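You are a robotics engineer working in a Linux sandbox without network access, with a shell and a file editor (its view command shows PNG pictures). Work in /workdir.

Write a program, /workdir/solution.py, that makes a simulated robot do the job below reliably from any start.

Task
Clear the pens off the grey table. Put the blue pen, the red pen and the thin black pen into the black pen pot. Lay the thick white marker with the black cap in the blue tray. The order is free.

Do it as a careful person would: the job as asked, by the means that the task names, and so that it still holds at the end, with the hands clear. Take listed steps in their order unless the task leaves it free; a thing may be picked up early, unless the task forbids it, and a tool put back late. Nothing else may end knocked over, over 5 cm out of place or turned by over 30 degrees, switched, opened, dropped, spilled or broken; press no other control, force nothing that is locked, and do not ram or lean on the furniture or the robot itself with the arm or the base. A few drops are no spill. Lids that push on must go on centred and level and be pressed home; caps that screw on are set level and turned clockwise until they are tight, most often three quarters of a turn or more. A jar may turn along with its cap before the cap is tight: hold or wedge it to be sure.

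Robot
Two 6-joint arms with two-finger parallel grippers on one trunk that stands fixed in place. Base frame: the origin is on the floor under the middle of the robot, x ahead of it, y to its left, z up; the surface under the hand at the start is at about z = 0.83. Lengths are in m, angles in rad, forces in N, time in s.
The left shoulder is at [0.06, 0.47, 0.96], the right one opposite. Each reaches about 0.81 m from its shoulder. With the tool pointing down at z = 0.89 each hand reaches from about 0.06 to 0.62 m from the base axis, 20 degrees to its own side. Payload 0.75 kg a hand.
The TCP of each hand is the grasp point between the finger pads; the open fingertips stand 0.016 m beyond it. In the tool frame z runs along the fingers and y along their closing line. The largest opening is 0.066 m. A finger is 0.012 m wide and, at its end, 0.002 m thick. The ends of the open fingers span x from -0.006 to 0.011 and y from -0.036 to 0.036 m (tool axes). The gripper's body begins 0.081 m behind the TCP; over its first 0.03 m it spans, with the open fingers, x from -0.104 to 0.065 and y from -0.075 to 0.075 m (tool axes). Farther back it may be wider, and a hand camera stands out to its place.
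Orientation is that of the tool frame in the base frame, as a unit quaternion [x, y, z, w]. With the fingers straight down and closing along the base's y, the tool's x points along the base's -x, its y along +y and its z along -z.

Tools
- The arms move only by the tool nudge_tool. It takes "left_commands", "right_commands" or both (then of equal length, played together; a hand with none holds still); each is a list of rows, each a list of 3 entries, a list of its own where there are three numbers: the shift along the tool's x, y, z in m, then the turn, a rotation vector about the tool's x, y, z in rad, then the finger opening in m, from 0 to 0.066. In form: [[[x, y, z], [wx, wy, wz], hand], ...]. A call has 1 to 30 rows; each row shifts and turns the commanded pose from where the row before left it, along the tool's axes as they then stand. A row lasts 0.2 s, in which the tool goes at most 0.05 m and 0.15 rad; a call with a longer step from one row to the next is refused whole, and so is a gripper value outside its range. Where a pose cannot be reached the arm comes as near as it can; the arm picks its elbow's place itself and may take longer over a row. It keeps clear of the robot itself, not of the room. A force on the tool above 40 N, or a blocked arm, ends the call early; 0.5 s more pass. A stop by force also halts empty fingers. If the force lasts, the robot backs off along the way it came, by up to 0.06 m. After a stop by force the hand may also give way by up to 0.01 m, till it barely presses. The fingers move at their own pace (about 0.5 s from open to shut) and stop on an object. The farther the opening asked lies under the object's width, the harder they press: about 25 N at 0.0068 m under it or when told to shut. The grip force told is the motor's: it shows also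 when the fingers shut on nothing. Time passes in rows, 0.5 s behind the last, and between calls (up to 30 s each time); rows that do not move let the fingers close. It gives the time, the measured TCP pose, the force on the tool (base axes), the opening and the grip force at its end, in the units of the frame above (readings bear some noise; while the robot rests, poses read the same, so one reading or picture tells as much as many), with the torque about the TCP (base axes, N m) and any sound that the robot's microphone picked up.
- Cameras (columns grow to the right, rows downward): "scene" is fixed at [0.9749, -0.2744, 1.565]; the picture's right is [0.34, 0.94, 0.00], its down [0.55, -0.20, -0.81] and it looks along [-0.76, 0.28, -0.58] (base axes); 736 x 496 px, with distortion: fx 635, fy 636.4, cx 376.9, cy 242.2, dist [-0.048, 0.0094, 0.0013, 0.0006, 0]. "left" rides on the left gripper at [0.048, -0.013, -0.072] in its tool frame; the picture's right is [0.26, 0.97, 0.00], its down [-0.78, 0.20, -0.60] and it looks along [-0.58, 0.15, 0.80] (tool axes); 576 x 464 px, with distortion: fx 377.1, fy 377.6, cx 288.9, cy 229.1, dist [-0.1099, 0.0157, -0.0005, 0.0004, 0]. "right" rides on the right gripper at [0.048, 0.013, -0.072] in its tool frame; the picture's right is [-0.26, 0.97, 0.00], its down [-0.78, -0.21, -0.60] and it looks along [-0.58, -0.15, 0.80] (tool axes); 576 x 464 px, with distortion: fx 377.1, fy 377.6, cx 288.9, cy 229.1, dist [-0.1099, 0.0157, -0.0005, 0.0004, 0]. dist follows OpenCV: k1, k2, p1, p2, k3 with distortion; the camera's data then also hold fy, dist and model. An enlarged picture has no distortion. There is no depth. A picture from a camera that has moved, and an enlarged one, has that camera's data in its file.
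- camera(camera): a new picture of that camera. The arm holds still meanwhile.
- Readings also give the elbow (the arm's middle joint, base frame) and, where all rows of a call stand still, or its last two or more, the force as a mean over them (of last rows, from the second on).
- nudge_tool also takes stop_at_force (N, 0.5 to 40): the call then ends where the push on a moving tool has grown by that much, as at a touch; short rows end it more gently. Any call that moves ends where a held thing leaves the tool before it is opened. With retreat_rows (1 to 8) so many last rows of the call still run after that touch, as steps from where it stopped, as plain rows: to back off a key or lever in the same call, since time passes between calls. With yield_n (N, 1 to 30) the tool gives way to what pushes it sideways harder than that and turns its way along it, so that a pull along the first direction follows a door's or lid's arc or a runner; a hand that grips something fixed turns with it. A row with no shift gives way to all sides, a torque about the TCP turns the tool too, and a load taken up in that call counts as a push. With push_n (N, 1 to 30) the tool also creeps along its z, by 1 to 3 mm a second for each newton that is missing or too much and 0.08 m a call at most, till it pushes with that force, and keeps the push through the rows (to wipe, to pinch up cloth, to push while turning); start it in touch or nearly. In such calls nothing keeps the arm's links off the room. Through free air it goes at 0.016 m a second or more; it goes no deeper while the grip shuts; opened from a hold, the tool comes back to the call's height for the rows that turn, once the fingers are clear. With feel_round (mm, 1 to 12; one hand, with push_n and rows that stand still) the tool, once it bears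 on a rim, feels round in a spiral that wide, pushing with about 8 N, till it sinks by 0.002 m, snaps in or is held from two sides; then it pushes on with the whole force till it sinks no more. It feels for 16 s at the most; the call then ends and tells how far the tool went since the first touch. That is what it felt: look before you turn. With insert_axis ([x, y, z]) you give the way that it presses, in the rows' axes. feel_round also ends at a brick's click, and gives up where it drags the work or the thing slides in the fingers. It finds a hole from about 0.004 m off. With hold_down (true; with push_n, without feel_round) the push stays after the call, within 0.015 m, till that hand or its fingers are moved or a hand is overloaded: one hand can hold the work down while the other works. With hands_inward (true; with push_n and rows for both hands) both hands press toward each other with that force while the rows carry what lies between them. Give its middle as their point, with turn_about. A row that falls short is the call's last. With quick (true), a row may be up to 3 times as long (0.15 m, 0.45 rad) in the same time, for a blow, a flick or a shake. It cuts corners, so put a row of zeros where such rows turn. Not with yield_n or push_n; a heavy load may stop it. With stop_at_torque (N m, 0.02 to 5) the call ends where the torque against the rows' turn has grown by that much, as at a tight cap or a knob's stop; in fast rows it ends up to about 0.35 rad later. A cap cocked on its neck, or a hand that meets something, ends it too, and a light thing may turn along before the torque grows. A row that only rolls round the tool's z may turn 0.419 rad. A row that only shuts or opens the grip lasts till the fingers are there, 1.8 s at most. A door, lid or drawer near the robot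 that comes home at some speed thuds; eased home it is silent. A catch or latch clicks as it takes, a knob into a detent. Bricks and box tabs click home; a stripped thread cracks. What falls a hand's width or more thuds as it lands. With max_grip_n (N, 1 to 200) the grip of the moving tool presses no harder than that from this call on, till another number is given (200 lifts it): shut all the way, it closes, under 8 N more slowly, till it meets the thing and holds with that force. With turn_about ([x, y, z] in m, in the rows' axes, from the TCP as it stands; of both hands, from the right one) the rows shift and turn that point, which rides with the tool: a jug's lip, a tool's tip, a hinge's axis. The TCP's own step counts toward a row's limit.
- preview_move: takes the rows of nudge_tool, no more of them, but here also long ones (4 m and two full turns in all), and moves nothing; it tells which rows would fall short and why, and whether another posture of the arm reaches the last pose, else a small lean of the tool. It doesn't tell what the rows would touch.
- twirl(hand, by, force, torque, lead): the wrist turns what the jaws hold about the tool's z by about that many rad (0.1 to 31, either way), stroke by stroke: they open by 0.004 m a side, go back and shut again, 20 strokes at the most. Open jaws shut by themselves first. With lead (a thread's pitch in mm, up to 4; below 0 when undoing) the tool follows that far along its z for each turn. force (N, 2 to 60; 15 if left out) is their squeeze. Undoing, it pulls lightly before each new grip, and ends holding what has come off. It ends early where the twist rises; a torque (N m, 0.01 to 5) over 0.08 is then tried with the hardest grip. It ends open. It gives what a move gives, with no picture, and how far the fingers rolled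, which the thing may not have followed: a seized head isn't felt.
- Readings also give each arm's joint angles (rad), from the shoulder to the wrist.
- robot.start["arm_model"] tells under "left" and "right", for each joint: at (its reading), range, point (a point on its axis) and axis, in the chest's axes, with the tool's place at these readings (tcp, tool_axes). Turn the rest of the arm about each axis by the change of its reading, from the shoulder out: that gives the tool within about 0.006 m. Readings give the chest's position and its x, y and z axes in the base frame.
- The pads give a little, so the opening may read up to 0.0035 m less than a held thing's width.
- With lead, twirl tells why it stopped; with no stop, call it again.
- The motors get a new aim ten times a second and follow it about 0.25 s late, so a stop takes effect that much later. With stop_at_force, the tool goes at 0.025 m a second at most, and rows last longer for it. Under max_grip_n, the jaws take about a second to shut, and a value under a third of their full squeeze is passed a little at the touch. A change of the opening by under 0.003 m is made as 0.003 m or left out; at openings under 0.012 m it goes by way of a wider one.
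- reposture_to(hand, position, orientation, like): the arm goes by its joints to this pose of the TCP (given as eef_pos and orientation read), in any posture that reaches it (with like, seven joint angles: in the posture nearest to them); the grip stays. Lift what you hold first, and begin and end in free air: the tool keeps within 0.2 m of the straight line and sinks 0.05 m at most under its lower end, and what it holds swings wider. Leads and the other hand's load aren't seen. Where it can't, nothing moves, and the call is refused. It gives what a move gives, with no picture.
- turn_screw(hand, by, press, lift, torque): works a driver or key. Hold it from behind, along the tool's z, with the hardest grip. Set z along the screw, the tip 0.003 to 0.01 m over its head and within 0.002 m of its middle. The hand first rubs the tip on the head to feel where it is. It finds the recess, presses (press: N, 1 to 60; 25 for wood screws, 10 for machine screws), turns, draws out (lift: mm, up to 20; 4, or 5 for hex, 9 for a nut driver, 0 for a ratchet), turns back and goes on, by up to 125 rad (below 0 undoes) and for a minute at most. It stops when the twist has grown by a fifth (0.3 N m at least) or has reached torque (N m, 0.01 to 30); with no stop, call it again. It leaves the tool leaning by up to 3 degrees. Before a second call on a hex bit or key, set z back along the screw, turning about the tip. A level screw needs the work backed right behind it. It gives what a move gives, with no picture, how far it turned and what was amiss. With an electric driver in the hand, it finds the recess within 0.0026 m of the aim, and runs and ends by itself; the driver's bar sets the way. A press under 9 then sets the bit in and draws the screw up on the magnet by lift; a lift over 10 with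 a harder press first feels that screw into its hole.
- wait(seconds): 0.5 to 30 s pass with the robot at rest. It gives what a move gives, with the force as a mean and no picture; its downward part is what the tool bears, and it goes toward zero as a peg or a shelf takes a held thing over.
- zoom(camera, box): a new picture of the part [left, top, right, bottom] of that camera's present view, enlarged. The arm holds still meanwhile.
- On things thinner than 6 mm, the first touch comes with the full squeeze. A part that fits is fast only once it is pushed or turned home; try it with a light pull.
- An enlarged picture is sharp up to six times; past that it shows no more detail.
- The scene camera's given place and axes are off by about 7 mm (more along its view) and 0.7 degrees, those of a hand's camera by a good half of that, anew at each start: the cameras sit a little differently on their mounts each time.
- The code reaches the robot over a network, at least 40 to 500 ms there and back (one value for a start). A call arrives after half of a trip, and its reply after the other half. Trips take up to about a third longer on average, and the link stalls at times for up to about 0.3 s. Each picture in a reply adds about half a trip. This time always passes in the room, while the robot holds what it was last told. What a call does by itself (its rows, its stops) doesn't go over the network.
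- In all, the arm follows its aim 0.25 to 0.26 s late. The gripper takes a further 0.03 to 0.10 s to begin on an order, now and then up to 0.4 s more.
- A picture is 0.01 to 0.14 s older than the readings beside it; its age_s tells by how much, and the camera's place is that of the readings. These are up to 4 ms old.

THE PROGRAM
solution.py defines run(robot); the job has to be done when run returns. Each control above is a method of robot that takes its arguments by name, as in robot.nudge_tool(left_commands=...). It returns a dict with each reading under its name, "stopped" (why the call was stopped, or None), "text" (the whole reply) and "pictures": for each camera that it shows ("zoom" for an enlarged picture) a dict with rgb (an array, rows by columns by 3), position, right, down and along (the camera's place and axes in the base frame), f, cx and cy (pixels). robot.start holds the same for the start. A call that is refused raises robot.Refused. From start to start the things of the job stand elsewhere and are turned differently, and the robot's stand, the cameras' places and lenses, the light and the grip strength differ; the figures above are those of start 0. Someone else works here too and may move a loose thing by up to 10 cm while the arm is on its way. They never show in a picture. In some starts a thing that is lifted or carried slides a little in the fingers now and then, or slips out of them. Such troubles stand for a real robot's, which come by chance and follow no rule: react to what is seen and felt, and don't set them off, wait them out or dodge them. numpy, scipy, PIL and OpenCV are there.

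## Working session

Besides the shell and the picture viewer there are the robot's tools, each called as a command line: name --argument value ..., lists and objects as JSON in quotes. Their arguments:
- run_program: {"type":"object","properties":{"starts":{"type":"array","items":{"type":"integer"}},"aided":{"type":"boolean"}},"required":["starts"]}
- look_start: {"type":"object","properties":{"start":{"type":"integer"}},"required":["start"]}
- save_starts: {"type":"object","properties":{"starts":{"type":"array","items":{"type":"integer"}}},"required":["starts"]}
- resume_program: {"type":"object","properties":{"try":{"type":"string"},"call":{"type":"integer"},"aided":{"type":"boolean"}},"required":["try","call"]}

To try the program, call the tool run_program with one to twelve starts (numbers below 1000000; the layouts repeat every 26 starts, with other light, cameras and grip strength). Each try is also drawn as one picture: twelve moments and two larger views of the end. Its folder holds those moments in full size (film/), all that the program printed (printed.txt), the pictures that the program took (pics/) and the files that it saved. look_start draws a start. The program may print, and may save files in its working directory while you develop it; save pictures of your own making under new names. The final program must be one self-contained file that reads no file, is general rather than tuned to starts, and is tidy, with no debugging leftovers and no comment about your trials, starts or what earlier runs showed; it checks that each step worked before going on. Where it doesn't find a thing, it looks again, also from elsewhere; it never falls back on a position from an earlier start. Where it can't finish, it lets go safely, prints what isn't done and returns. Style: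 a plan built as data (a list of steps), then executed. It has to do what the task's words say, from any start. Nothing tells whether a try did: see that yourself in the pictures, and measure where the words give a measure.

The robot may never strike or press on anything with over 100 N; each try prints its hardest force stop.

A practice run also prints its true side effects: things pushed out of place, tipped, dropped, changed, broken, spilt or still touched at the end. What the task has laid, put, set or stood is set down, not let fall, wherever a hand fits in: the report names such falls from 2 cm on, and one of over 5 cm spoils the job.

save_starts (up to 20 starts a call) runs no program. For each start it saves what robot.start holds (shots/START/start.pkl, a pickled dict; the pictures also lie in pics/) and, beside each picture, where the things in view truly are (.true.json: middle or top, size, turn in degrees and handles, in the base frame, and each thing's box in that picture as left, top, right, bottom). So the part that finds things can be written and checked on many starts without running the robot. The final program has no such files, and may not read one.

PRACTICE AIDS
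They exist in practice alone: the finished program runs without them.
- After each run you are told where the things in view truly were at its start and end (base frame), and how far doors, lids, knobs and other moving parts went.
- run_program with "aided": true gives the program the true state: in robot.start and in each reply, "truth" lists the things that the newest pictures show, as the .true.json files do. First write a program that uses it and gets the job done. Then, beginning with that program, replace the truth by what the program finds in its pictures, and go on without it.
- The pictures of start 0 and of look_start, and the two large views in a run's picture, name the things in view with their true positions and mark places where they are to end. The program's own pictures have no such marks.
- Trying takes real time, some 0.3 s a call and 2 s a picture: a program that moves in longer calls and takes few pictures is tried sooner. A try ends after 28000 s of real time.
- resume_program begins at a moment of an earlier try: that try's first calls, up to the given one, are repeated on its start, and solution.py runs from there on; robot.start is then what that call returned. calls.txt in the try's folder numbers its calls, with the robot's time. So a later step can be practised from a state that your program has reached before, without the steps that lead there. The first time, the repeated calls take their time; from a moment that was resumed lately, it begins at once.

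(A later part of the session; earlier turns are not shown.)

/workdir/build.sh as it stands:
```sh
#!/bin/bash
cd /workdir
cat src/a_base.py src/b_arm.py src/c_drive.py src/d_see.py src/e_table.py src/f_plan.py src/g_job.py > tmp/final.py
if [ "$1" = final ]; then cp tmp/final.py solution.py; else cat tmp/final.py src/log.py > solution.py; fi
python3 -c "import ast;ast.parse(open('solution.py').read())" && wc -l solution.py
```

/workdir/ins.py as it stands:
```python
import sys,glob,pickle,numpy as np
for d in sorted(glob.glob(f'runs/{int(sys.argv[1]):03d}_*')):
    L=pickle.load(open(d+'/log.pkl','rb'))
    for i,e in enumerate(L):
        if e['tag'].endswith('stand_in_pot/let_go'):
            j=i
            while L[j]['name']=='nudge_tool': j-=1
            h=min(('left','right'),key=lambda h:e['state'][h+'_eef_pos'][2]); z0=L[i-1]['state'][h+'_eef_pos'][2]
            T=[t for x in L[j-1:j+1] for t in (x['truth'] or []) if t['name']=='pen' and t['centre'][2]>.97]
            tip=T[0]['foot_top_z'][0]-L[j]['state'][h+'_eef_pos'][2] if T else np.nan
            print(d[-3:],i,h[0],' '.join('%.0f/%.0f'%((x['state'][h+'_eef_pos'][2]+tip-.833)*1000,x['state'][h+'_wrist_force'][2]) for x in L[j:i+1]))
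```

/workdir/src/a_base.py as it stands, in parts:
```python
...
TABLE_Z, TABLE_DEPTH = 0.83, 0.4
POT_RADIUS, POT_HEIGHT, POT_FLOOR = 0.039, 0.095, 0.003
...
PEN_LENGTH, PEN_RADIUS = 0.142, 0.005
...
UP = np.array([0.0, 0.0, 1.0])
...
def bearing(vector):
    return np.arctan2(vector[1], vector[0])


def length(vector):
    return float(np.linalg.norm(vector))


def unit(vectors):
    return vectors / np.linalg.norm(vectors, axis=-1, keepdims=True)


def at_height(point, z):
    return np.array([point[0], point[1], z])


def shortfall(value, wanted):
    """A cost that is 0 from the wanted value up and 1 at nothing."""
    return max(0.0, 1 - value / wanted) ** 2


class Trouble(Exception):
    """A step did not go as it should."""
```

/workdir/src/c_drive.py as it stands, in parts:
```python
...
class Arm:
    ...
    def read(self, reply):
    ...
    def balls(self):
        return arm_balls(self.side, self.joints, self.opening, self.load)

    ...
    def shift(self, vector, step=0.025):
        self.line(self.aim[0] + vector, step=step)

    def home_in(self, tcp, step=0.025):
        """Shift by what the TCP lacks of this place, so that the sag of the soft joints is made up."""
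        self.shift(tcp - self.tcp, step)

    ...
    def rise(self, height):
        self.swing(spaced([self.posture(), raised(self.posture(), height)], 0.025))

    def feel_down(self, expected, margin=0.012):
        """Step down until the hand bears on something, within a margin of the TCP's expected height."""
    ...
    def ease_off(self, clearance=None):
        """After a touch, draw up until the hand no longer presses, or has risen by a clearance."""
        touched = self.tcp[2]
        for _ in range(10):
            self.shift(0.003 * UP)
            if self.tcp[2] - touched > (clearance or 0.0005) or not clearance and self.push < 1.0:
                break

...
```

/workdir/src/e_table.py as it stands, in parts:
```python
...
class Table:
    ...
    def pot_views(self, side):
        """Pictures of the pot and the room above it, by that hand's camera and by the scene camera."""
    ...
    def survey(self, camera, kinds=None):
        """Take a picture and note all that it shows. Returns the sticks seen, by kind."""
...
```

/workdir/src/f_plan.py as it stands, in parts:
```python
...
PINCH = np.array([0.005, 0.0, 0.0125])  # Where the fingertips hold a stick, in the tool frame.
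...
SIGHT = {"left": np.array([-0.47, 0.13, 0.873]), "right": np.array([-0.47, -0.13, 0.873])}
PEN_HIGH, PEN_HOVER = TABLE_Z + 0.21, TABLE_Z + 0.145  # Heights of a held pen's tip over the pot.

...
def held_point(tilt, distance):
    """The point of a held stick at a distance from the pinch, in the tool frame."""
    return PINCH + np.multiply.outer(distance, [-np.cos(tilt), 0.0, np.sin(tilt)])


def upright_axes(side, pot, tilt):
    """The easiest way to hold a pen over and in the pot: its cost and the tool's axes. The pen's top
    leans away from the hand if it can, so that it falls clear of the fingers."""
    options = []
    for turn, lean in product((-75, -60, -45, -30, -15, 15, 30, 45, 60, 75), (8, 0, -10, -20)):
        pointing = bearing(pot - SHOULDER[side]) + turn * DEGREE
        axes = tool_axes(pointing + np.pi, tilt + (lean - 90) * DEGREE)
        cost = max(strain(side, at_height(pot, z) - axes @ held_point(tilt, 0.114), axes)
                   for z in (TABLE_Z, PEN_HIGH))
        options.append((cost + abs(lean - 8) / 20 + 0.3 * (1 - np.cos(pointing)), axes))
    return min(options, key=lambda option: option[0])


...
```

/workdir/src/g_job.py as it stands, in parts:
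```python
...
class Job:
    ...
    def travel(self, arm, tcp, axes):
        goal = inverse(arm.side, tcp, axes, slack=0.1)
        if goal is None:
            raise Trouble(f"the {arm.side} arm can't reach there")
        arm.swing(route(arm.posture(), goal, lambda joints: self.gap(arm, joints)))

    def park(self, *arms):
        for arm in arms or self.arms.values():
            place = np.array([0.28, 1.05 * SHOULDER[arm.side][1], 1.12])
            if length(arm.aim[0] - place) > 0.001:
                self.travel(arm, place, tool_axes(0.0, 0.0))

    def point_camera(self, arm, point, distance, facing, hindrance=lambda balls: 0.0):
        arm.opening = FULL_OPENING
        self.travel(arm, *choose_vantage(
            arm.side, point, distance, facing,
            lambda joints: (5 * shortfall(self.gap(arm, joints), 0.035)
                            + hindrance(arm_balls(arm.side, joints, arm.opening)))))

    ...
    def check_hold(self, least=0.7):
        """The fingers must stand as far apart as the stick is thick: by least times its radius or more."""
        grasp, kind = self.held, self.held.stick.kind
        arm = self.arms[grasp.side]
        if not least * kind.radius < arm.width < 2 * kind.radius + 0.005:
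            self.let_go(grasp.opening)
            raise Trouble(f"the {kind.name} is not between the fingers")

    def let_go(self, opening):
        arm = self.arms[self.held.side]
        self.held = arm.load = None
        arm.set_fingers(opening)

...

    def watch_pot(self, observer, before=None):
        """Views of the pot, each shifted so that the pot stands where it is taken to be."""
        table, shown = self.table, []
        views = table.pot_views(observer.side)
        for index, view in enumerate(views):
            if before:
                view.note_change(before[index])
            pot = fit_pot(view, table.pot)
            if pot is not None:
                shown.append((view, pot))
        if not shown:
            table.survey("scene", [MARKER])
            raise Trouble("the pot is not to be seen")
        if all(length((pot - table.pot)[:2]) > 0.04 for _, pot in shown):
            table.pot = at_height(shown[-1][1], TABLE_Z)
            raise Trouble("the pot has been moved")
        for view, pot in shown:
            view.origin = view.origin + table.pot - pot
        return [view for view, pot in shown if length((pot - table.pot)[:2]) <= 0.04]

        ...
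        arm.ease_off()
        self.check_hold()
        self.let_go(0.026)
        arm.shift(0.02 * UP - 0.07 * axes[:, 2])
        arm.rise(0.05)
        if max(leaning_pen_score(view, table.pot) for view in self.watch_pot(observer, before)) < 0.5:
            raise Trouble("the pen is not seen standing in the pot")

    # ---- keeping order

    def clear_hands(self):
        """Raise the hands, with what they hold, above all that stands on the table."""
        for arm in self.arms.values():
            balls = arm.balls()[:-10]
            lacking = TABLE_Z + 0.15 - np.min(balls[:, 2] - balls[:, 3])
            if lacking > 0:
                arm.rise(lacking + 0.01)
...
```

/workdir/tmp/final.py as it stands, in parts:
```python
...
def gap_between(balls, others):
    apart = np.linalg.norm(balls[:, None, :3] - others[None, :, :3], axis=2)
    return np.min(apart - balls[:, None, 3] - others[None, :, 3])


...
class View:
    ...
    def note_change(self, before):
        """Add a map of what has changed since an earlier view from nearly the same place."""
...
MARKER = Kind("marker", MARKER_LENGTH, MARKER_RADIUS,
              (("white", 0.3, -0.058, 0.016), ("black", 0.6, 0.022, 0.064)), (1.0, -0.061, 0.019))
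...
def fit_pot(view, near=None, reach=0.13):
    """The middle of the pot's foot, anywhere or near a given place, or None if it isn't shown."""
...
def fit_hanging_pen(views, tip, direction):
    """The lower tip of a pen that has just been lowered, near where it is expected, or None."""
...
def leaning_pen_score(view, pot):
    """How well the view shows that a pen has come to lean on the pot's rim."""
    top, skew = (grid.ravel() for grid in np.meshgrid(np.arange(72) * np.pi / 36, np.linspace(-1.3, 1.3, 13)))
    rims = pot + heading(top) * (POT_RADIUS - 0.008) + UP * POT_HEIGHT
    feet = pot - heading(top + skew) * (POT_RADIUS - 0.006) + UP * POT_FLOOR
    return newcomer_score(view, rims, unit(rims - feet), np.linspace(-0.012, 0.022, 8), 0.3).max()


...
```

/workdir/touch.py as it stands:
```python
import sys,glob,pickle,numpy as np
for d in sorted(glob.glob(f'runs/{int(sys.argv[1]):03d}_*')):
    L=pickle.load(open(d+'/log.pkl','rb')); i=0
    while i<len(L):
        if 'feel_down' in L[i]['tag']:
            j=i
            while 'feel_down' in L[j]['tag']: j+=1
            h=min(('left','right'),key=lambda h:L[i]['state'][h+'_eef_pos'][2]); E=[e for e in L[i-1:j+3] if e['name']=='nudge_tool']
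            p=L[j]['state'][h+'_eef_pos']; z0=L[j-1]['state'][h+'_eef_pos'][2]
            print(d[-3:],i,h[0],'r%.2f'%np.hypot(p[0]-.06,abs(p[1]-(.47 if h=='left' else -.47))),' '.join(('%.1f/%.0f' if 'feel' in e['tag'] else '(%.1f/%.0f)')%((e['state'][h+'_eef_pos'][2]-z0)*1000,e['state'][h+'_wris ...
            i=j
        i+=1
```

```bash
cd /workdir; python3 touch.py 9; python3 ins.py 9; for s in 1 2 3 4; do echo == $s; grep -E "track|hanging|leaning|>>>|text|calib" runs/009_start$s/trace.txt | cut -c1-150; done
```

```text
rt1 20 l r0.57 (13.8/5) 10.3/4 10.1/6 6.5/5 4.4/5 1.2/6 0.2/9 0.0/15 (0.0/10) (0.0/5) (0.1/1)
rt1 51 l r0.39 (13.2/7) 9.6/6 6.8/6 3.9/6 1.0/7 0.8/9 0.7/11 0.0/15 (-0.1/10) (-0.1/6) (0.1/2)
rt1 77 l r0.38 (10.8/5) 8.7/6 6.2/6 2.7/7 0.0/8 0.0/14 (-0.1/12) (-0.2/5) (-0.2/-2)
rt1 106 l r0.39 (18.7/7) 15.5/6 12.7/6 10.1/6 6.0/7 3.2/7 0.4/6 0.3/10 0.0/13 (-0.2/8) (-0.2/2) (-0.3/-2)
rt1 132 l r0.29 (12.2/6) 9.6/6 7.2/6 3.3/6 0.2/6 0.0/15 (-0.1/8) (0.0/1) (0.5/-3)
rt1 160 l r0.39 (18.7/7) 16.3/6 13.3/6 10.9/7 7.2/6 4.4/6 1.2/6 0.2/10 0.0/11 (-0.1/7) (-0.1/2) (-0.1/-1)
rt1 187 r r0.46 (7.5/2) 6.6/4 4.7/5 1.5/6 0.0/8 0.0/16 (0.0/9) (0.0/2) (-0.1/1)
rt1 211 r r0.28 (13.2/7) 8.2/7 6.2/8 2.6/8 0.6/10 0.0/17 (-0.1/10) (0.0/-2) (-0.3/0)
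rt2 12 r r0.51 (10.8/6) 7.9/6 3.9/6 1.3/6 0.0/11 (0.0/9) (0.0/4) (0.1/0)
rt2 34 r r0.28 (8.1/8) 4.7/9 1.9/9 0.0/15 (0.0/4) (0.0/-4) (0.1/1)
rt2 52 l r0.39 (8.7/-4) 8.0/-0 7.6/-0 6.2/1 5.1/3 4.2/5 3.1/6 1.0/6 0.0/12 (0.0/9) (0.0/4) (0.7/0)
rt2 83 l r0.39 (12.2/7) 8.9/8 5.6/6 3.1/6 0.6/8 0.6/10 0.3/13 0.0/17 (-0.2/12) (-0.4/8) (-0.6/4)
rt2 109 l r0.61 (16.8/6) 13.4/6 10.7/6 7.6/6 4.2/6 0.9/6 0.1/9 0.0/9 0.0/12 (-0.1/10) (-0.1/7) (-0.1/4)
rt2 142 l r0.39 (4.9/8) 2.1/7 0.4/10 0.2/11 0.0/15 (-0.1/11) (-0.1/4) (0.0/3)
rt2 167 l r0.24 (9.7/7) 6.1/7 3.7/8 0.1/8 0.0/22 (-0.2/9) (-0.3/-4)
rt2 194 l r0.39 (5.3/7) 1.3/7 0.5/8 0.3/11 0.0/15 (-0.2/9) (-0.2/4) (-0.2/1)
rt3 12 r r0.48 (10.0/5) 6.8/6 3.6/6 0.4/5 0.0/10 0.0/15 (-0.1/12) (-0.1/8) (-0.1/2)
rt3 35 r r0.44 (11.9/5) 9.7/8 8.0/8 4.8/8 2.3/9 0.3/11 0.1/15 0.0/18 (-0.1/12) (-0.1/6) (0.1/2)
rt3 59 r r0.53 (11.5/4) 11.2/4 10.2/4 9.1/6 6.1/4 4.0/5 1.3/5 0.0/7 0.0/12 (-0.1/11) (0.0/4) (0.0/4)
rt3 112 r r0.57 (16.0/5) 13.9/6 10.3/6 7.8/6 5.1/6 2.4/5 0.1/7 0.0/10 0.0/14 (0.0/9) (0.0/7) (0.0/2)
rt3 144 r r0.55 (5.0/5) 1.6/5 0.2/6 0.2/8 0.2/9 0.0/11 (-0.1/9) (-0.2/4) (-0.2/4)
rt3 169 l r0.27 (7.7/8) 4.5/7 1.1/9 0.0/18 (-0.2/8) (-0.3/-4)
rt4 12 r r0.29 (9.5/8) 7.1/8 3.5/8 0.1/12 0.0/22 (0.0/10) (0.2/-2) (0.2/-7)
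rt4 32 r r0.30 (6.1/7) 2.0/10 0.2/14 0.0/19 (0.1/10) (0.2/2) (0.3/-2)
rt4 51 r r0.47 (6.9/5) 5.0/5 1.4/7 0.0/8 0.0/12 (-0.1/9) (-0.1/5) (-0.2/0)
rt4 79 r r0.48 (20.1/5) 16.5/6 12.8/6 9.3/5 6.8/6 4.1/6 1.8/6 0.3/8 0.0/11 (-0.1/6) (-0.1/4) (-0.1/1)
rt4 105 r r0.58 (13.3/5) 11.4/5 9.1/6 6.0/5 3.8/6 0.3/4 0.1/7 0.0/10 (0.0/9) (0.1/6) (0.2/2)
rt4 136 r r0.48 (13.3/6) 9.2/6 6.2/6 3.2/6 1.0/6 0.3/8 0.4/10 0.0/13 (-0.1/8) (-0.1/4) (-0.1/4)
rt4 163 l r0.39 (8.0/6) 6.1/6 2.9/6 0.5/7 0.0/14 (0.1/7) (0.3/2) (0.5/-3)
rt4 190 l r0.62 (17.9/7) 13.7/5 11.9/5 8.5/6 4.8/4 2.2/5 0.7/7 0.5/7 0.1/9 0.0/10 (-0.1/6) (-0.1/7) (0.0/4)
rt1 62 l 143/6 142/5 121/7 99/7 84/6 69/6 53/5 40/7 24/6 13/7 10/6 7/6 4/6 1/7 1/9 1/11 -0/15 -0/10 -0/6 0/2 0/-0 -2/-1
rt1 117 l 142/6 139/4 127/4 111/4 95/5 74/6 61/6 43/6 30/6 19/7 16/6 13/6 10/6 6/7 3/7 1/6 1/10 0/13 0/8 0/2 -0/-2 -2/-1
rt1 171 l 142/5 142/4 127/5 111/5 91/6 74/7 60/7 45/7 30/6 19/7 16/6 13/6 11/7 7/6 4/6 1/6 0/10 0/11 -0/7 -0/2 -0/-1 -1/-2
rt2 94 l 159/5 157/5 127/5 108/7 86/7 70/7 56/7 41/7 27/7 15/7 12/8 9/6 6/6 4/8 4/10 3/13 3/17 3/12 3/8 3/4 2/0 -0/-1
rt2 150 l 137/7 139/-5 121/7 93/6 79/7 63/7 50/7 34/6 19/7 8/8 5/7 3/10 3/11 3/15 3/11 3/4 3/3 3/-2 1/-3
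rt2 201 l 148/6 137/5 113/4 100/5 81/7 62/7 47/7 32/7 17/7 7/7 3/7 2/8 2/11 2/15 2/9 2/4 2/1 -1/2
rt3 97 r 156/4 140/0 116/3 93/6 68/6 54/5 37/5 24/5 10/5 10/14 10/11 10/8 9/6 9/4 9/4 9/0 9/-0
rt3 154 r 128/4 124/3 116/1 105/4 91/6 66/6 50/6 35/6 24/6 9/5 6/5 4/6 4/8 4/9 4/11 4/9 4/4 4/4 4/2 4/0 2/1
rt3 204 l 122/5 131/-8 104/7 64/6 49/7 36/6 20/6 5/6 0/11 0/19 -0/16 -0/14 -0/13 0/10 0/10 0/8 0/7 0/6 0/5 0/3 -1/3
rt4 90 r 136/5 141/-7 137/6 104/7 90/6 74/6 62/6 46/5 30/5 19/5 15/6 12/6 8/5 6/6 3/6 1/6 -1/8 -1/11 -1/6 -1/4 -1/1 -3/-1
rt4 148 r 112/3 123/-7 117/-4 102/6 80/6 66/6 51/5 37/6 23/6 11/6 7/6 4/6 1/6 -1/6 -2/8 -2/10 -2/13 -2/8 -2/4 -2/4 -2/1 -2/-0 -3/-0
rt4 204 l 108/5 109/3 112/-8 108/4 97/5 78/6 55/7 37/6 25/6 13/7 9/5 7/5 4/6 -0/4 -3/5 -4/7 -4/7 -5/9 -5/10 -5/6 -5/7 -5/4 -5/2 -4/1 -5/3
== 1
[  6  19.7] calibrate [-5, 2, 0]
[  9  26.1] track LOST
[  9  26.1] >>> Could not lay the marker in the blue tray: the marker is no longer in front of the fingers.
[ 14  43.0] calibrate [-2, 13, 0]
[ 17  50.1] track red  [376, -47, 831] 129 0.86 moved [-4, -1, 0] reach 59 aside -2 below 27
[ 31  62.8] track red  [376, -47, 831] 129 0.85 moved [0, 0, 0] reach 38 aside -2 below -2
[ 41  78.9] fit_hanging_pen 2 views, expected [273, 140, 979] off [3, 0, -4]
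[ 66 103.9] leaning_pen_score 1.00
[ 66 103.9] leaning_pen_score 0.88
[ 71 122.3] calibrate [-12, 3, 0]
[ 74 128.1] track blac [417, 284, 837] -79 0.60 moved [-2, 0, 5] reach 60 aside -2 below 26
[ 85 137.9] track blac [418, 284, 837] -78 0.45 moved [1, 0, 1] reach 42 aside -1 below -2
[ 96 158.8] fit_hanging_pen 2 views, expected [253, 133, 972] off [-20, -7, -5]
[121 184.2] leaning_pen_score 0.86
[121 184.2] leaning_pen_score 0.40
[126 203.5] calibrate [-18, 9, 0]
[129 208.6] track blue [340, 411, 837] 72 0.82 moved [1, -2, 5] reach 63 aside 1 below 24
[140 218.3] track blue [341, 410, 837] 72 0.81 moved [1, -1, -1] reach 42 aside 2 below 1
[150 234.8] fit_hanging_pen 2 views, expected [244, 139, 972] off [-20, -3, -4]
[175 260.3] leaning_pen_score 0.99
[175 260.3] leaning_pen_score 0.39
[181 283.4] calibrate [-6, 4, 0]
[184 287.9] track mark [279, -74, 834] -91 0.76 moved [-1, 3, 4] reach 12 aside 4 below 32
[201 303.3] track mark [279, -73, 833] -91 0.77 moved [0, 2, -1] reach 5 aside -4 below 2
[223 328.6] >>> Done.
== 2
[  6  21.5] calibrate [-19, 17, 0]
[  9  29.0] track mark [267, 0, 838] 1 0.68 moved [2, -4, 0] reach 8 aside -4 below 31
[ 24  47.8] track mark [269, -1, 839] 1 0.67 moved [2, -1, 0] reach 3 aside 7 below 0
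[ 46  98.4] calibrate [-14, 8, 0]
[ 49 106.2] track blac [330, 243, 842] -174 0.86 moved [1, -2, 3] reach 59 aside 3 below 17
[ 63 123.9] track blac [327, 243, 839] -174 0.81 moved [-3, 0, -3] reach 47 aside -2 below 8
[ 73 145.7] fit_hanging_pen 2 views, expected [289, 142, 971] off [-10, -15, 17]
[ 98 181.9] leaning_pen_score 0.96
[ 98 181.9] leaning_pen_score 0.84
[103 204.6] calibrate [-27, 32, 0]
[106 211.2] track red  [501, -4, 828] -19 0.71 moved [7, 4, 3] reach 71 aside 3 below 22
[122 232.0] track red  [501, -7, 829] -19 0.65 moved [0, -2, 1] reach 39 aside 0 below -2
[132 252.3] fit_hanging_pen 2 views, expected [275, 165, 974] off [-17, 9, -1]
[154 283.6] leaning_pen_score 1.00
[154 283.6] leaning_pen_score 0.97
[164 322.9] track blue [322, 408, 839] 38 0.68 moved [11, 4, 8] reach 73 aside -1 below 24
[173 334.5] track blue [325, 406, 838] 37 0.69 moved [3, -2, -1] reach 43 aside -3 below 1
[184 357.8] fit_hanging_pen 2 views, expected [275, 139, 980] off [-23, -19, 5]
[205 388.2] leaning_pen_score 0.99
[205 388.2] leaning_pen_score 1.00
[208 401.4] >>> Done.
== 3
[  6  21.9] calibrate [-18, 4, 0]
[  9  27.6] track mark [291, -50, 837] 136 0.66 moved [5, 0, -6] reach 5 aside -2 below 42
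[ 25  41.6] track mark [294, -49, 837] 136 0.66 moved [3, 1, -1] reach -1 aside -9 below 2
[ 53  87.6] calibrate [-22, 11, 0]
[ 56  93.7] track red  [451, -140, 838] -21 0.91 moved [5, -3, -2] reach 34 aside -1 below 25
[ 71 106.6] track red  [452, -140, 838] -21 0.92 moved [1, 0, 0] reach 30 aside 2 below 2
[ 81 120.6] fit_hanging_pen 2 views, expected [439, -53, 976] off [-15, 17, 26]
[101 141.1] leaning_pen_score 1.00
[101 141.1] leaning_pen_score 0.90
[106 161.7] calibrate [-10, -3, 0]
[109 167.1] track blac [320, 73, 829] -129 0.70 moved [4, -5, 5] reach 61 aside -5 below 24
[124 180.1] track blac [318, 69, 830] -129 0.68 moved [-2, -4, 1] reach 33 aside -2 below -3
[134 195.4] fit_hanging_pen 2 views, expected [440, -65, 966] off [3, 6, -3]
[158 219.1] leaning_pen_score 0.95
[158 219.1] leaning_pen_score 0.91
[163 236.5] calibrate [-14, 21, 0]
[166 241.7] track blue [296, 293, 838] -87 0.75 moved [0, -1, 3] reach 58 aside -2 below 28
[174 248.7] track blue [297, 293, 838] -88 0.71 moved [1, 0, 0] reach 42 aside 1 below 1
[184 264.4] fit_hanging_pen 2 views, expected [432, -41, 959] off [0, 6, 28]
[208 289.0] leaning_pen_score 1.00
[208 289.0] leaning_pen_score 1.00
[211 300.7] >>> Done.
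== 4
[  6  19.1] calibrate [-4, 36, 0]
[  9  25.7] track mark [223, -237, 837] 81 0.62 moved [-7, -5, -4] reach 0 aside 7 below 38
[ 22  39.0] track mark [224, -238, 835] 81 0.65 moved [1, -1, -2] reach 2 aside -6 below 4
[ 45  81.6] calibrate [-7, 31, 0]
[ 48  90.3] track red  [430, -134, 840] 88 0.74 moved [2, -7, 1] reach 52 aside -2 below 30
[ 58 100.5] track red  [430, -135, 840] 89 0.71 moved [0, -1, 0] reach 40 aside 2 below 3
[ 69 121.0] fit_hanging_pen 2 views, expected [340, -80, 964] off [4, -10, -3]
[ 94 149.2] leaning_pen_score 1.00
[ 94 149.2] leaning_pen_score 1.00
[ 99 171.4] calibrate [-22, 22, 0]
[102 177.4] track blac [354, 45, 837] 172 0.76 moved [-7, 0, 4] reach 55 aside -3 below 26
[116 191.6] track blac [350, 42, 831] 173 0.65 moved [-4, -3, -5] reach 39 aside -1 below 2
[126 209.6] fit_hanging_pen 2 views, expected [325, -89, 965] off [-1, -10, -19]
[152 239.1] leaning_pen_score 0.69
[152 239.1] leaning_pen_score 1.00
[157 257.8] calibrate [-8, 9, 0]
[160 264.1] track blue [382, 213, 830] 88 0.75 moved [-5, 8, -6] reach 54 aside -8 below 33
[170 274.0] track blue [380, 213, 831] 88 0.76 moved [-2, 0, 1] reach 42 aside -2 below 1
[180 291.4] fit_hanging_pen 2 views, expected [334, -104, 950] off [21, -3, -11]
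[208 323.6] leaning_pen_score 1.00
[212 337.0] >>> Done.
```

View /workdir/runs/009_start1/film.png

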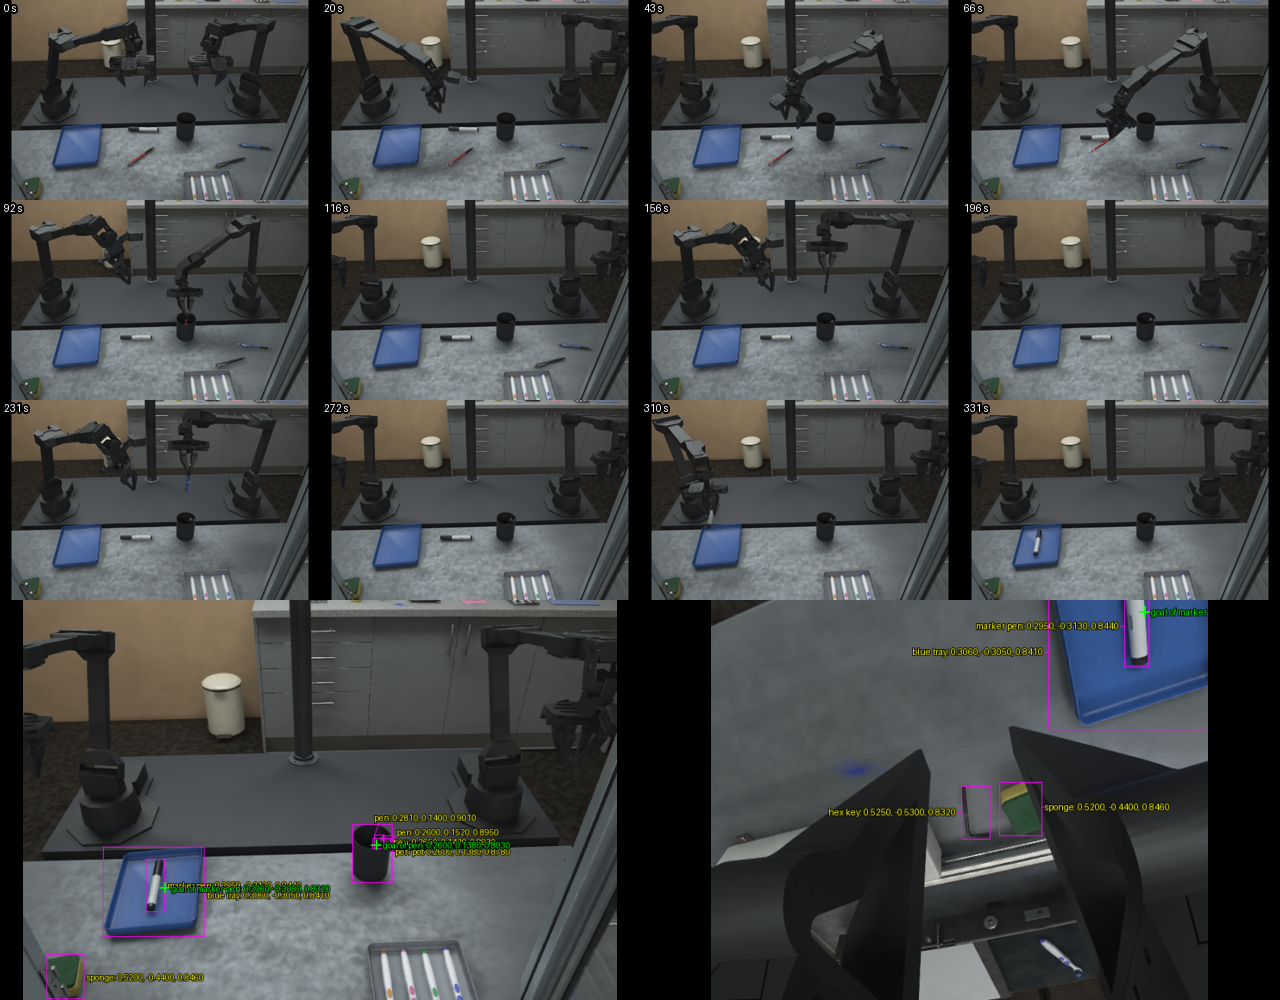

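```bash
cd /workdir && python3 - <<'EOF'
s=open('src/g_job.py').read()
a=s.index('    def watch_pot('); b=s.index('    # ---- keeping order')
s=s[:a]+'''    def watch_pot(self, observer, before):
        """Views of the pot with what has changed since before, each shifted so that the pot stands
        where it is taken to be; and the places where the views themselves show it."""
        table = self.table
        views = table.pot_views(observer.side)
        places = [fit_pot(view, table.pot) for view in views]
        shown = [place for place in places if place is not None]
        if not shown:
            table.survey("scene", [MARKER])
            raise Trouble("the pot is not to be seen")
        agreeing = []
        for view, earlier, place in zip(views, before, places):
            if place is not None and length((place - table.pot)[:2]) < 0.04:
                view.note_change(earlier)
                view.origin = view.origin + table.pot - place
                agreeing.append(view)
        if not agreeing:
            table.pot = at_height(shown[-1], TABLE_Z)
            raise Trouble("the pot has been moved")
        return agreeing, places

    def check_pot_stayed(self, observer, places):
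        table = self.table
        now = [fit_pot(view, table.pot) for view in table.pot_views(observer.side)]
        shifts = [(new - old) * [1, 1, 0] for new, old in zip(now, places) if new is not None and old is not None]
        if shifts and min(map(length, shifts)) > 0.02:
            table.pot = table.pot + np.mean(shifts, 0)
            raise Trouble("the pot has been moved")

    def stand_in_pot(self, arm):
        table, grasp, observer = self.table, self.held, arm.partner
        _, axes = upright_axes(arm.side, table.pot, grasp.tilt)
        tip = held_point(grasp.tilt, grasp.reach + PEN_LENGTH / 2)
        upward = axes @ unit(PINCH - tip)

        def tcp_for(height):
            """The TCP that brings the tip to this height, on a way down along the pen's own lean."""
            return (at_height(table.pot, TABLE_Z + height) - axes @ tip
                    + upward * [1, 1, 0] * (height - POT_HEIGHT) * 0.7)

        self.park(observer)
        self.travel(arm, tcp_for(PEN_HIGH), axes)
        lowered = np.vstack([arm.balls() - [0, 0, drop, 0] for drop in (0.1, 0.2)])
        sight = np.column_stack([np.linspace(table.pot + PEN_HOVER * UP, table.scene.origin, 30), np.full(30, 0.03)])
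        self.point_camera(observer, table.pot + 0.1 * UP, 0.4, bearing(-axes[:, 2]),
                          lambda balls: (5 * shortfall(gap_between(balls, lowered), 0.06)
                                         + 0.7 * (gap_between(balls, sight) < 0)))
        self.robot.wait(seconds=0.5)
        before = table.pot_views(observer.side)
        arm.home_in(tcp_for(PEN_HOVER), step=0.015)
        self.check_hold()
        views, places = self.watch_pot(observer, before)
        seen = fit_hanging_pen(views, arm.tcp + arm.axes @ tip, upward)
        if seen is None:
            raise Trouble("the held pen is not where it should hang")
        error = seen - (arm.tcp + axes @ tip)
        lowest = at_height(error, min(error[2], 0.0))  # The tip is taken to hang as low as it may.
        arm.home_in(at_height(tcp_for(PEN_HOVER) - error, arm.tcp[2]))
        self.lower_pen(arm, lambda height: tcp_for(height) - lowest, abs(error[2]))
        self.check_pot_stayed(observer, places)
        self.check_hold()
        self.let_go(0.026)
        arm.shift(0.02 * UP - 0.07 * axes[:, 2])
        arm.rise(0.05)
        if max(leaning_pen_score(view, table.pot) for view in self.watch_pot(observer, before)[0]) < 0.5:
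            raise Trouble("the pen is not seen standing in the pot")

    def lower_pen(self, arm, tcp_for, doubt_in_height):
        """Lower the pen's tip to the pot's floor, which it may meet later by the doubt in its height."""
        pushes = []
        for height in (0.12, 0.1, 0.085, 0.07, 0.055, 0.04, 0.026, 0.014):
            arm.home_in(tcp_for(height), step=0.012)
            pushes.append(max(arm.push, 4.0))
            if arm.push > np.median(pushes) + 6:
                break
        else:
            arm.feel_down(tcp_for(POT_FLOOR - doubt_in_height / 2)[2], margin=0.016 + doubt_in_height / 2)
        if arm.tcp[2] > tcp_for(0.035)[2]:
            raise Trouble("the pen doesn't go into the pot")
        arm.ease_off()

'''+s[b:]
open('src/g_job.py','w').write(s)
s=open('src/f_plan.py').read()
s=s.replace("PEN_HIGH, PEN_HOVER = TABLE_Z + 0.21, TABLE_Z + 0.145  # Heights of a held pen's tip over the pot.","PEN_HIGH, PEN_HOVER = 0.21, 0.145  # Heights of a held pen's tip above the table, over the pot.")
s=s.replace("for z in (TABLE_Z, PEN_HIGH))","for z in (TABLE_Z, TABLE_Z + PEN_HIGH))")
open('src/f_plan.py','w').write(s)
EOF
sed -i "s/e\['tag'\].endswith('stand_in_pot\/let_go')/e['tag'].endswith('stand_in_pot\/let_go')/; s/            j=i$/            j=i\n            while 'watch_pot' not in L[j]['tag']: j-=1/; /while L\[j\]\['name'\]=='nudge_tool': j-=1/d" ins.py; cat ins.py; ./build.sh
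```

```text
import sys,glob,pickle,numpy as np
for d in sorted(glob.glob(f'runs/{int(sys.argv[1]):03d}_*')):
    L=pickle.load(open(d+'/log.pkl','rb'))
    for i,e in enumerate(L):
        if e['tag'].endswith('stand_in_pot/let_go'):
            j=i
            while 'watch_pot' not in L[j]['tag']: j-=1
            h=min(('left','right'),key=lambda h:e['state'][h+'_eef_pos'][2]); z0=L[i-1]['state'][h+'_eef_pos'][2]
            T=[t for x in L[j-1:j+1] for t in (x['truth'] or []) if t['name']=='pen' and t['centre'][2]>.97]
            tip=T[0]['foot_top_z'][0]-L[j]['state'][h+'_eef_pos'][2] if T else np.nan
            print(d[-3:],i,h[0],' '.join('%.0f/%.0f'%((x['state'][h+'_eef_pos'][2]+tip-.833)*1000,x['state'][h+'_wrist_force'][2]) for x in L[j:i+1]))
1375 solution.py
```

run_program --starts '[5,6,7,8,9,11]' --aided true

```text
start 5: the program ran to its end; ended at 313 s after 230 calls; force stops 0; side effects: none; picture: runs/010_start5/film.png
truly, at the start (base frame, m): pen middle [0.321, 0.26, 0.835], turned -73.0 degrees; pen pot middle [0.436, 0.109, 0.878], turned 176.0 degrees; pen middle [0.303, 0.144, 0.835], turned -4.0 degrees; pen middle [0.38, -0.055, 0.835], turned -116.0 degrees; marker pen middle [0.459, -0.102, 0.839], turned 96.0 degrees; blue tray top [0.357, -0.375, 0.832], turned -63.0 degrees; blue tray middle [0.357, -0.375, 0.841], turned -63.0 degrees; blank pink-grip toothbrush middle [0.622, 0.121, 0.843], turned 0.0 degrees; blank orange-grip toothbrush middle [0.625, 0.083, 0.843], turned -1.0 degrees
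truly, at the end (base frame, m): pen middle [0.438, 0.113, 0.892], turned -151.0 degrees; pen pot middle [0.43, 0.111, 0.878], turned 178.0 degrees; pen middle [0.432, 0.126, 0.893], turned -157.0 degrees; pen middle [0.43, 0.095, 0.894], turned -146.0 degrees; marker pen middle [0.355, -0.371, 0.843], turned 28.0 degrees; blue tray top [0.357, -0.375, 0.832], turned -64.0 degrees; blue tray middle [0.357, -0.375, 0.841], turned -64.0 degrees; sponge middle [0.57, -0.49, 0.846]; belt switch middle [0.59, -0.685, 0.9], turned to 0.0 degrees (shut 0.0, open 60.0); hex key middle [0.575, -0.58, 0.832], turned -10.0 degrees
truly, parts that move: belt switch turns from 0 (shut) to 60 (open) degrees: 0 at the start, 0 to 0 on the way, 0 at the end; belt speed dial turns from 0 (shut) to 120 (open) degrees: 0 at the start, 0 to 0 on the way, 0 at the end
Could not put the black pen into the pen pot: the black pen is no longer in front of the fingers.
Done.
calls 231 time 312.5

start 6: the program ran to its end; ended at 286 s after 221 calls; force stops 0; side effects: none; picture: runs/010_start6/film.png
truly, at the start (base frame, m): pen middle [0.448, 0.328, 0.835], turned -24.0 degrees; pen pot middle [0.385, -0.007, 0.878], turned -72.0 degrees; pen middle [0.335, 0.172, 0.835], turned -84.0 degrees; pen middle [0.562, -0.235, 0.835], turned -25.0 degrees; marker pen middle [0.368, -0.214, 0.839], turned 19.0 degrees; blue tray top [0.419, -0.434, 0.832], turned 22.0 degrees
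truly, at the end (base frame, m): pen middle [0.387, -0.004, 0.895], turned -176.0 degrees; pen pot middle [0.384, -0.007, 0.878], turned -71.0 degrees; pen middle [0.399, -0.007, 0.895], turned 148.0 degrees; pen middle [0.389, 0.006, 0.894], turned -173.0 degrees; marker pen middle [0.408, -0.437, 0.843], turned 111.0 degrees; blue tray top [0.418, -0.434, 0.832], turned 22.0 degrees; blue tray middle [0.418, -0.434, 0.841], turned 22.0 degrees; sponge middle [0.62, -0.54, 0.846]
truly, parts that move: belt switch turns from 0 (shut) to 60 (open) degrees: 0 at the start, 0 to 0 on the way, 0 at the end; belt speed dial turns from 0 (shut) to 120 (open) degrees: 0 at the start, 0 to 0 on the way, 0 at the end
Done.
calls 222 time 285.7

start 7: the program ran to its end; ended at 359 s after 262 calls; force stops 0; side effects: none; picture: runs/010_start7/film.png
truly, at the start (base frame, m): pen middle [0.47, 0.277, 0.835], turned -79.0 degrees; pen pot middle [0.344, 0.158, 0.878], turned 72.0 degrees; pen middle [0.37, 0.401, 0.835], turned 44.0 degrees; pen middle [0.536, 0.012, 0.835], turned -40.0 degrees; marker pen middle [0.296, -0.048, 0.839], turned 32.0 degrees; blue tray top [0.499, -0.195, 0.832], turned 97.0 degrees; blank pink-grip toothbrush middle [0.622, 0.221, 0.843], turned 0.0 degrees; blank toothbrush middle [0.622, 0.297, 0.843], turned -1.0 degrees; blank green-grip toothbrush middle [0.627, 0.259, 0.843], turned 0.0 degrees; belt switch middle [0.59, -0.585, 0.9], turned to 0.0 degrees (shut 0.0, open 60.0); grey tray middle [0.625, 0.24, 0.841], turned -90.0 degrees; blank orange-grip toothbrush middle [0.625, 0.183, 0.843], turned -1.0 degrees; sponge middle [0.57, -0.39, 0.846]; belt speed dial middle [0.59, -0.65, 0.9], turned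 to 0.0 degrees (shut 0.0, open 120.0); hex key middle [0.575, -0.48, 0.832], turned -10.0 degrees
truly, at the end (base frame, m): pen middle [0.349, 0.144, 0.894], turned 176.0 degrees; pen pot middle [0.343, 0.158, 0.878], turned 72.0 degrees; pen middle [0.341, 0.156, 0.897], turned 150.0 degrees; pen middle [0.352, 0.156, 0.892], turned -179.0 degrees; marker pen middle [0.506, -0.209, 0.843], turned 12.0 degrees; blue tray top [0.499, -0.195, 0.832], turned 96.0 degrees; belt switch middle [0.59, -0.585, 0.9], turned to 0.0 degrees (shut 0.0, open 60.0); belt speed dial middle [0.59, -0.65, 0.9], turned to 0.0 degrees (shut 0.0, open 120.0); sponge middle [0.57, -0.39, 0.846]; hex key middle [0.575, -0.48, 0.832], turned -10.0 degrees; lamp switch middle [0.59, -0.715, 0.9], turned to 60.0 degrees (shut 0.0, open 60.0)
truly, parts that move: belt switch turns from 0 (shut) to 60 (open) degrees: 0 at the start, 0 to 0 on the way, 0 at the end; belt speed dial turns from 0 (shut) to 120 (open) degrees: 0 at the start, 0 to 0 on the way, 0 at the end; lamp switch turns from 0 (shut) to 60 (open) degrees: 60 at the start, 60 to 60 on the way, 60 at the end
Could not put the black pen into the pen pot: the left arm was halted: stopped in row 4 (left hand): the held thing left the tool; the commanded pose is now the measured one.
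While clearing the hands: the black pen is not between the fingers.
Could not put the black pen into the pen pot: the left arm was halted: stopped in row 4 (left hand): the held thing left the tool; the commanded pose is now the measured one.
While clearing the hands: the black pen is not between the fingers.
Done.
calls 263 time 359.1

start 8: the program ran to its end; ended at 370 s after 245 calls; force stops 0; side effects: none; picture: runs/010_start8/film.png
truly, at the start (base frame, m): pen middle [0.427, 0.177, 0.835], turned 176.0 degrees; pen pot middle [0.327, 0.083, 0.878], turned -108.0 degrees; pen middle [0.44, 0.33, 0.835], turned 165.0 degrees; pen middle [0.509, -0.046, 0.835], turned 161.0 degrees; marker pen middle [0.303, -0.041, 0.839], turned 14.0 degrees; blue tray top [0.383, -0.35, 0.832], turned -92.0 degrees; blue tray middle [0.383, -0.35, 0.841], turned -92.0 degrees; blank toothbrush middle [0.622, 0.197, 0.843], turned -1.0 degrees; blank green-grip toothbrush middle [0.627, 0.159, 0.843], turned 0.0 degrees; blank pink-grip toothbrush middle [0.622, 0.121, 0.843], turned 0.0 degrees; grey tray middle [0.625, 0.14, 0.841], turned -90.0 degrees; blank orange-grip toothbrush middle [0.625, 0.083, 0.843], turned -1.0 degrees
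truly, at the end (base frame, m): pen middle [0.32, 0.068, 0.893], turned 135.0 degrees; pen pot middle [0.324, 0.081, 0.878], turned -105.0 degrees; pen middle [0.337, 0.078, 0.893], turned -61.0 degrees; pen middle [0.322, 0.101, 0.9], turned 71.0 degrees; marker pen middle [0.378, -0.341, 0.843], turned 1.0 degrees; blue tray top [0.384, -0.35, 0.832], turned -92.0 degrees; blue tray middle [0.384, -0.35, 0.841], turned -92.0 degrees; sponge middle [0.57, -0.49, 0.846]; belt switch middle [0.59, -0.685, 0.9], turned to 0.0 degrees (shut 0.0, open 60.0); hex key middle [0.575, -0.58, 0.832], turned -10.0 degrees
truly, parts that move: belt switch turns from 0 (shut) to 60 (open) degrees: 0 at the start, 0 to 0 on the way, 0 at the end; belt speed dial turns from 0 (shut) to 120 (open) degrees: 0 at the start, 0 to 0 on the way, 0 at the end
Could not put the red pen into the pen pot: the red pen is not between the fingers.
Done.
calls 246 time 369.8

start 9: the program ran to its end; ended at 285 s after 212 calls; force stops 0; side effects: none; picture: runs/010_start9/film.png
truly, at the start (base frame, m): pen middle [0.269, 0.102, 0.835], turned 157.0 degrees; pen pot middle [0.397, 0.113, 0.878], turned 94.0 degrees; pen middle [0.383, 0.275, 0.835], turned -85.0 degrees; pen middle [0.395, -0.163, 0.835], turned -66.0 degrees; marker pen middle [0.287, -0.188, 0.839], turned -113.0 degrees; blue tray top [0.302, -0.407, 0.832], turned -8.0 degrees; blue tray middle [0.302, -0.407, 0.841], turned -8.0 degrees; blank pink-grip toothbrush middle [0.572, 0.071, 0.843], turned 0.0 degrees; blank toothbrush middle [0.572, 0.147, 0.843], turned -1.0 degrees; blank green-grip toothbrush middle [0.577, 0.109, 0.843], turned 0.0 degrees; grey tray middle [0.575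, 0.09, 0.841], turned -90.0 degrees; blank orange-grip toothbrush middle [0.575, 0.033, 0.843], turned -1.0 degrees
truly, at the end (base frame, m): pen middle [0.407, 0.108, 0.894], turned 31.0 degrees; pen pot middle [0.395, 0.114, 0.878], turned 94.0 degrees; pen middle [0.397, 0.127, 0.893], turned -152.0 degrees; pen middle [0.4, 0.116, 0.904], turned -169.0 degrees; marker pen middle [0.298, -0.395, 0.843], turned -96.0 degrees; blue tray top [0.301, -0.407, 0.832], turned -7.0 degrees; blue tray middle [0.301, -0.407, 0.841], turned -7.0 degrees; sponge middle [0.52, -0.54, 0.846]; hex key middle [0.525, -0.63, 0.832], turned -10.0 degrees; belt switch middle [0.54, -0.735, 0.9], turned to 0.0 degrees (shut 0.0, open 60.0)
truly, parts that move: belt switch turns from 0 (shut) to 60 (open) degrees: 0 at the start, 0 to 0 on the way, 0 at the end
Done.
calls 213 time 284.8

start 11: the program ran to its end; ended at 339 s after 250 calls; force stops 0; side effects: none; picture: runs/010_start11/film.png
truly, at the start (base frame, m): pen middle [0.272, 0.262, 0.835], turned 93.0 degrees; pen pot middle [0.315, 0.003, 0.878], turned 150.0 degrees; pen middle [0.377, 0.175, 0.835], turned -95.0 degrees; pen middle [0.507, -0.09, 0.835], turned -93.0 degrees; marker pen middle [0.298, -0.131, 0.839], turned 143.0 degrees; blue tray top [0.338, -0.345, 0.832], turned 169.0 degrees; blue tray middle [0.338, -0.345, 0.841], turned 169.0 degrees; blank pink-grip toothbrush middle [0.622, 0.071, 0.843], turned 0.0 degrees; blank orange-grip toothbrush middle [0.625, 0.033, 0.843], turned -1.0 degrees; blank toothbrush middle [0.622, 0.147, 0.843], turned -1.0 degrees; blank green-grip toothbrush middle [0.627, 0.109, 0.843], turned 0.0 degrees; grey tray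 middle [0.625, 0.09, 0.841], turned -90.0 degrees
truly, at the end (base frame, m): pen middle [0.322, 0.002, 0.892], turned 177.0 degrees; pen pot middle [0.315, 0.002, 0.878], turned 150.0 degrees; pen middle [0.322, -0.009, 0.894], turned -180.0 degrees; pen middle [0.336, 0.01, 0.9], turned 17.0 degrees; marker pen middle [0.343, -0.35, 0.843], turned 79.0 degrees; blue tray top [0.338, -0.345, 0.832], turned 169.0 degrees; blue tray middle [0.338, -0.345, 0.841], turned 169.0 degrees; sponge middle [0.57, -0.54, 0.846]; hex key middle [0.575, -0.63, 0.832], turned -10.0 degrees; belt switch middle [0.59, -0.735, 0.9], turned to 0.0 degrees (shut 0.0, open 60.0)
truly, parts that move: belt switch turns from 0 (shut) to 60 (open) degrees: 0 at the start, 0 to 0 on the way, 0 at the end
Could not put the blue pen into the pen pot: the blue pen is not between the fingers.
Done.
calls 251 time 338.8
```

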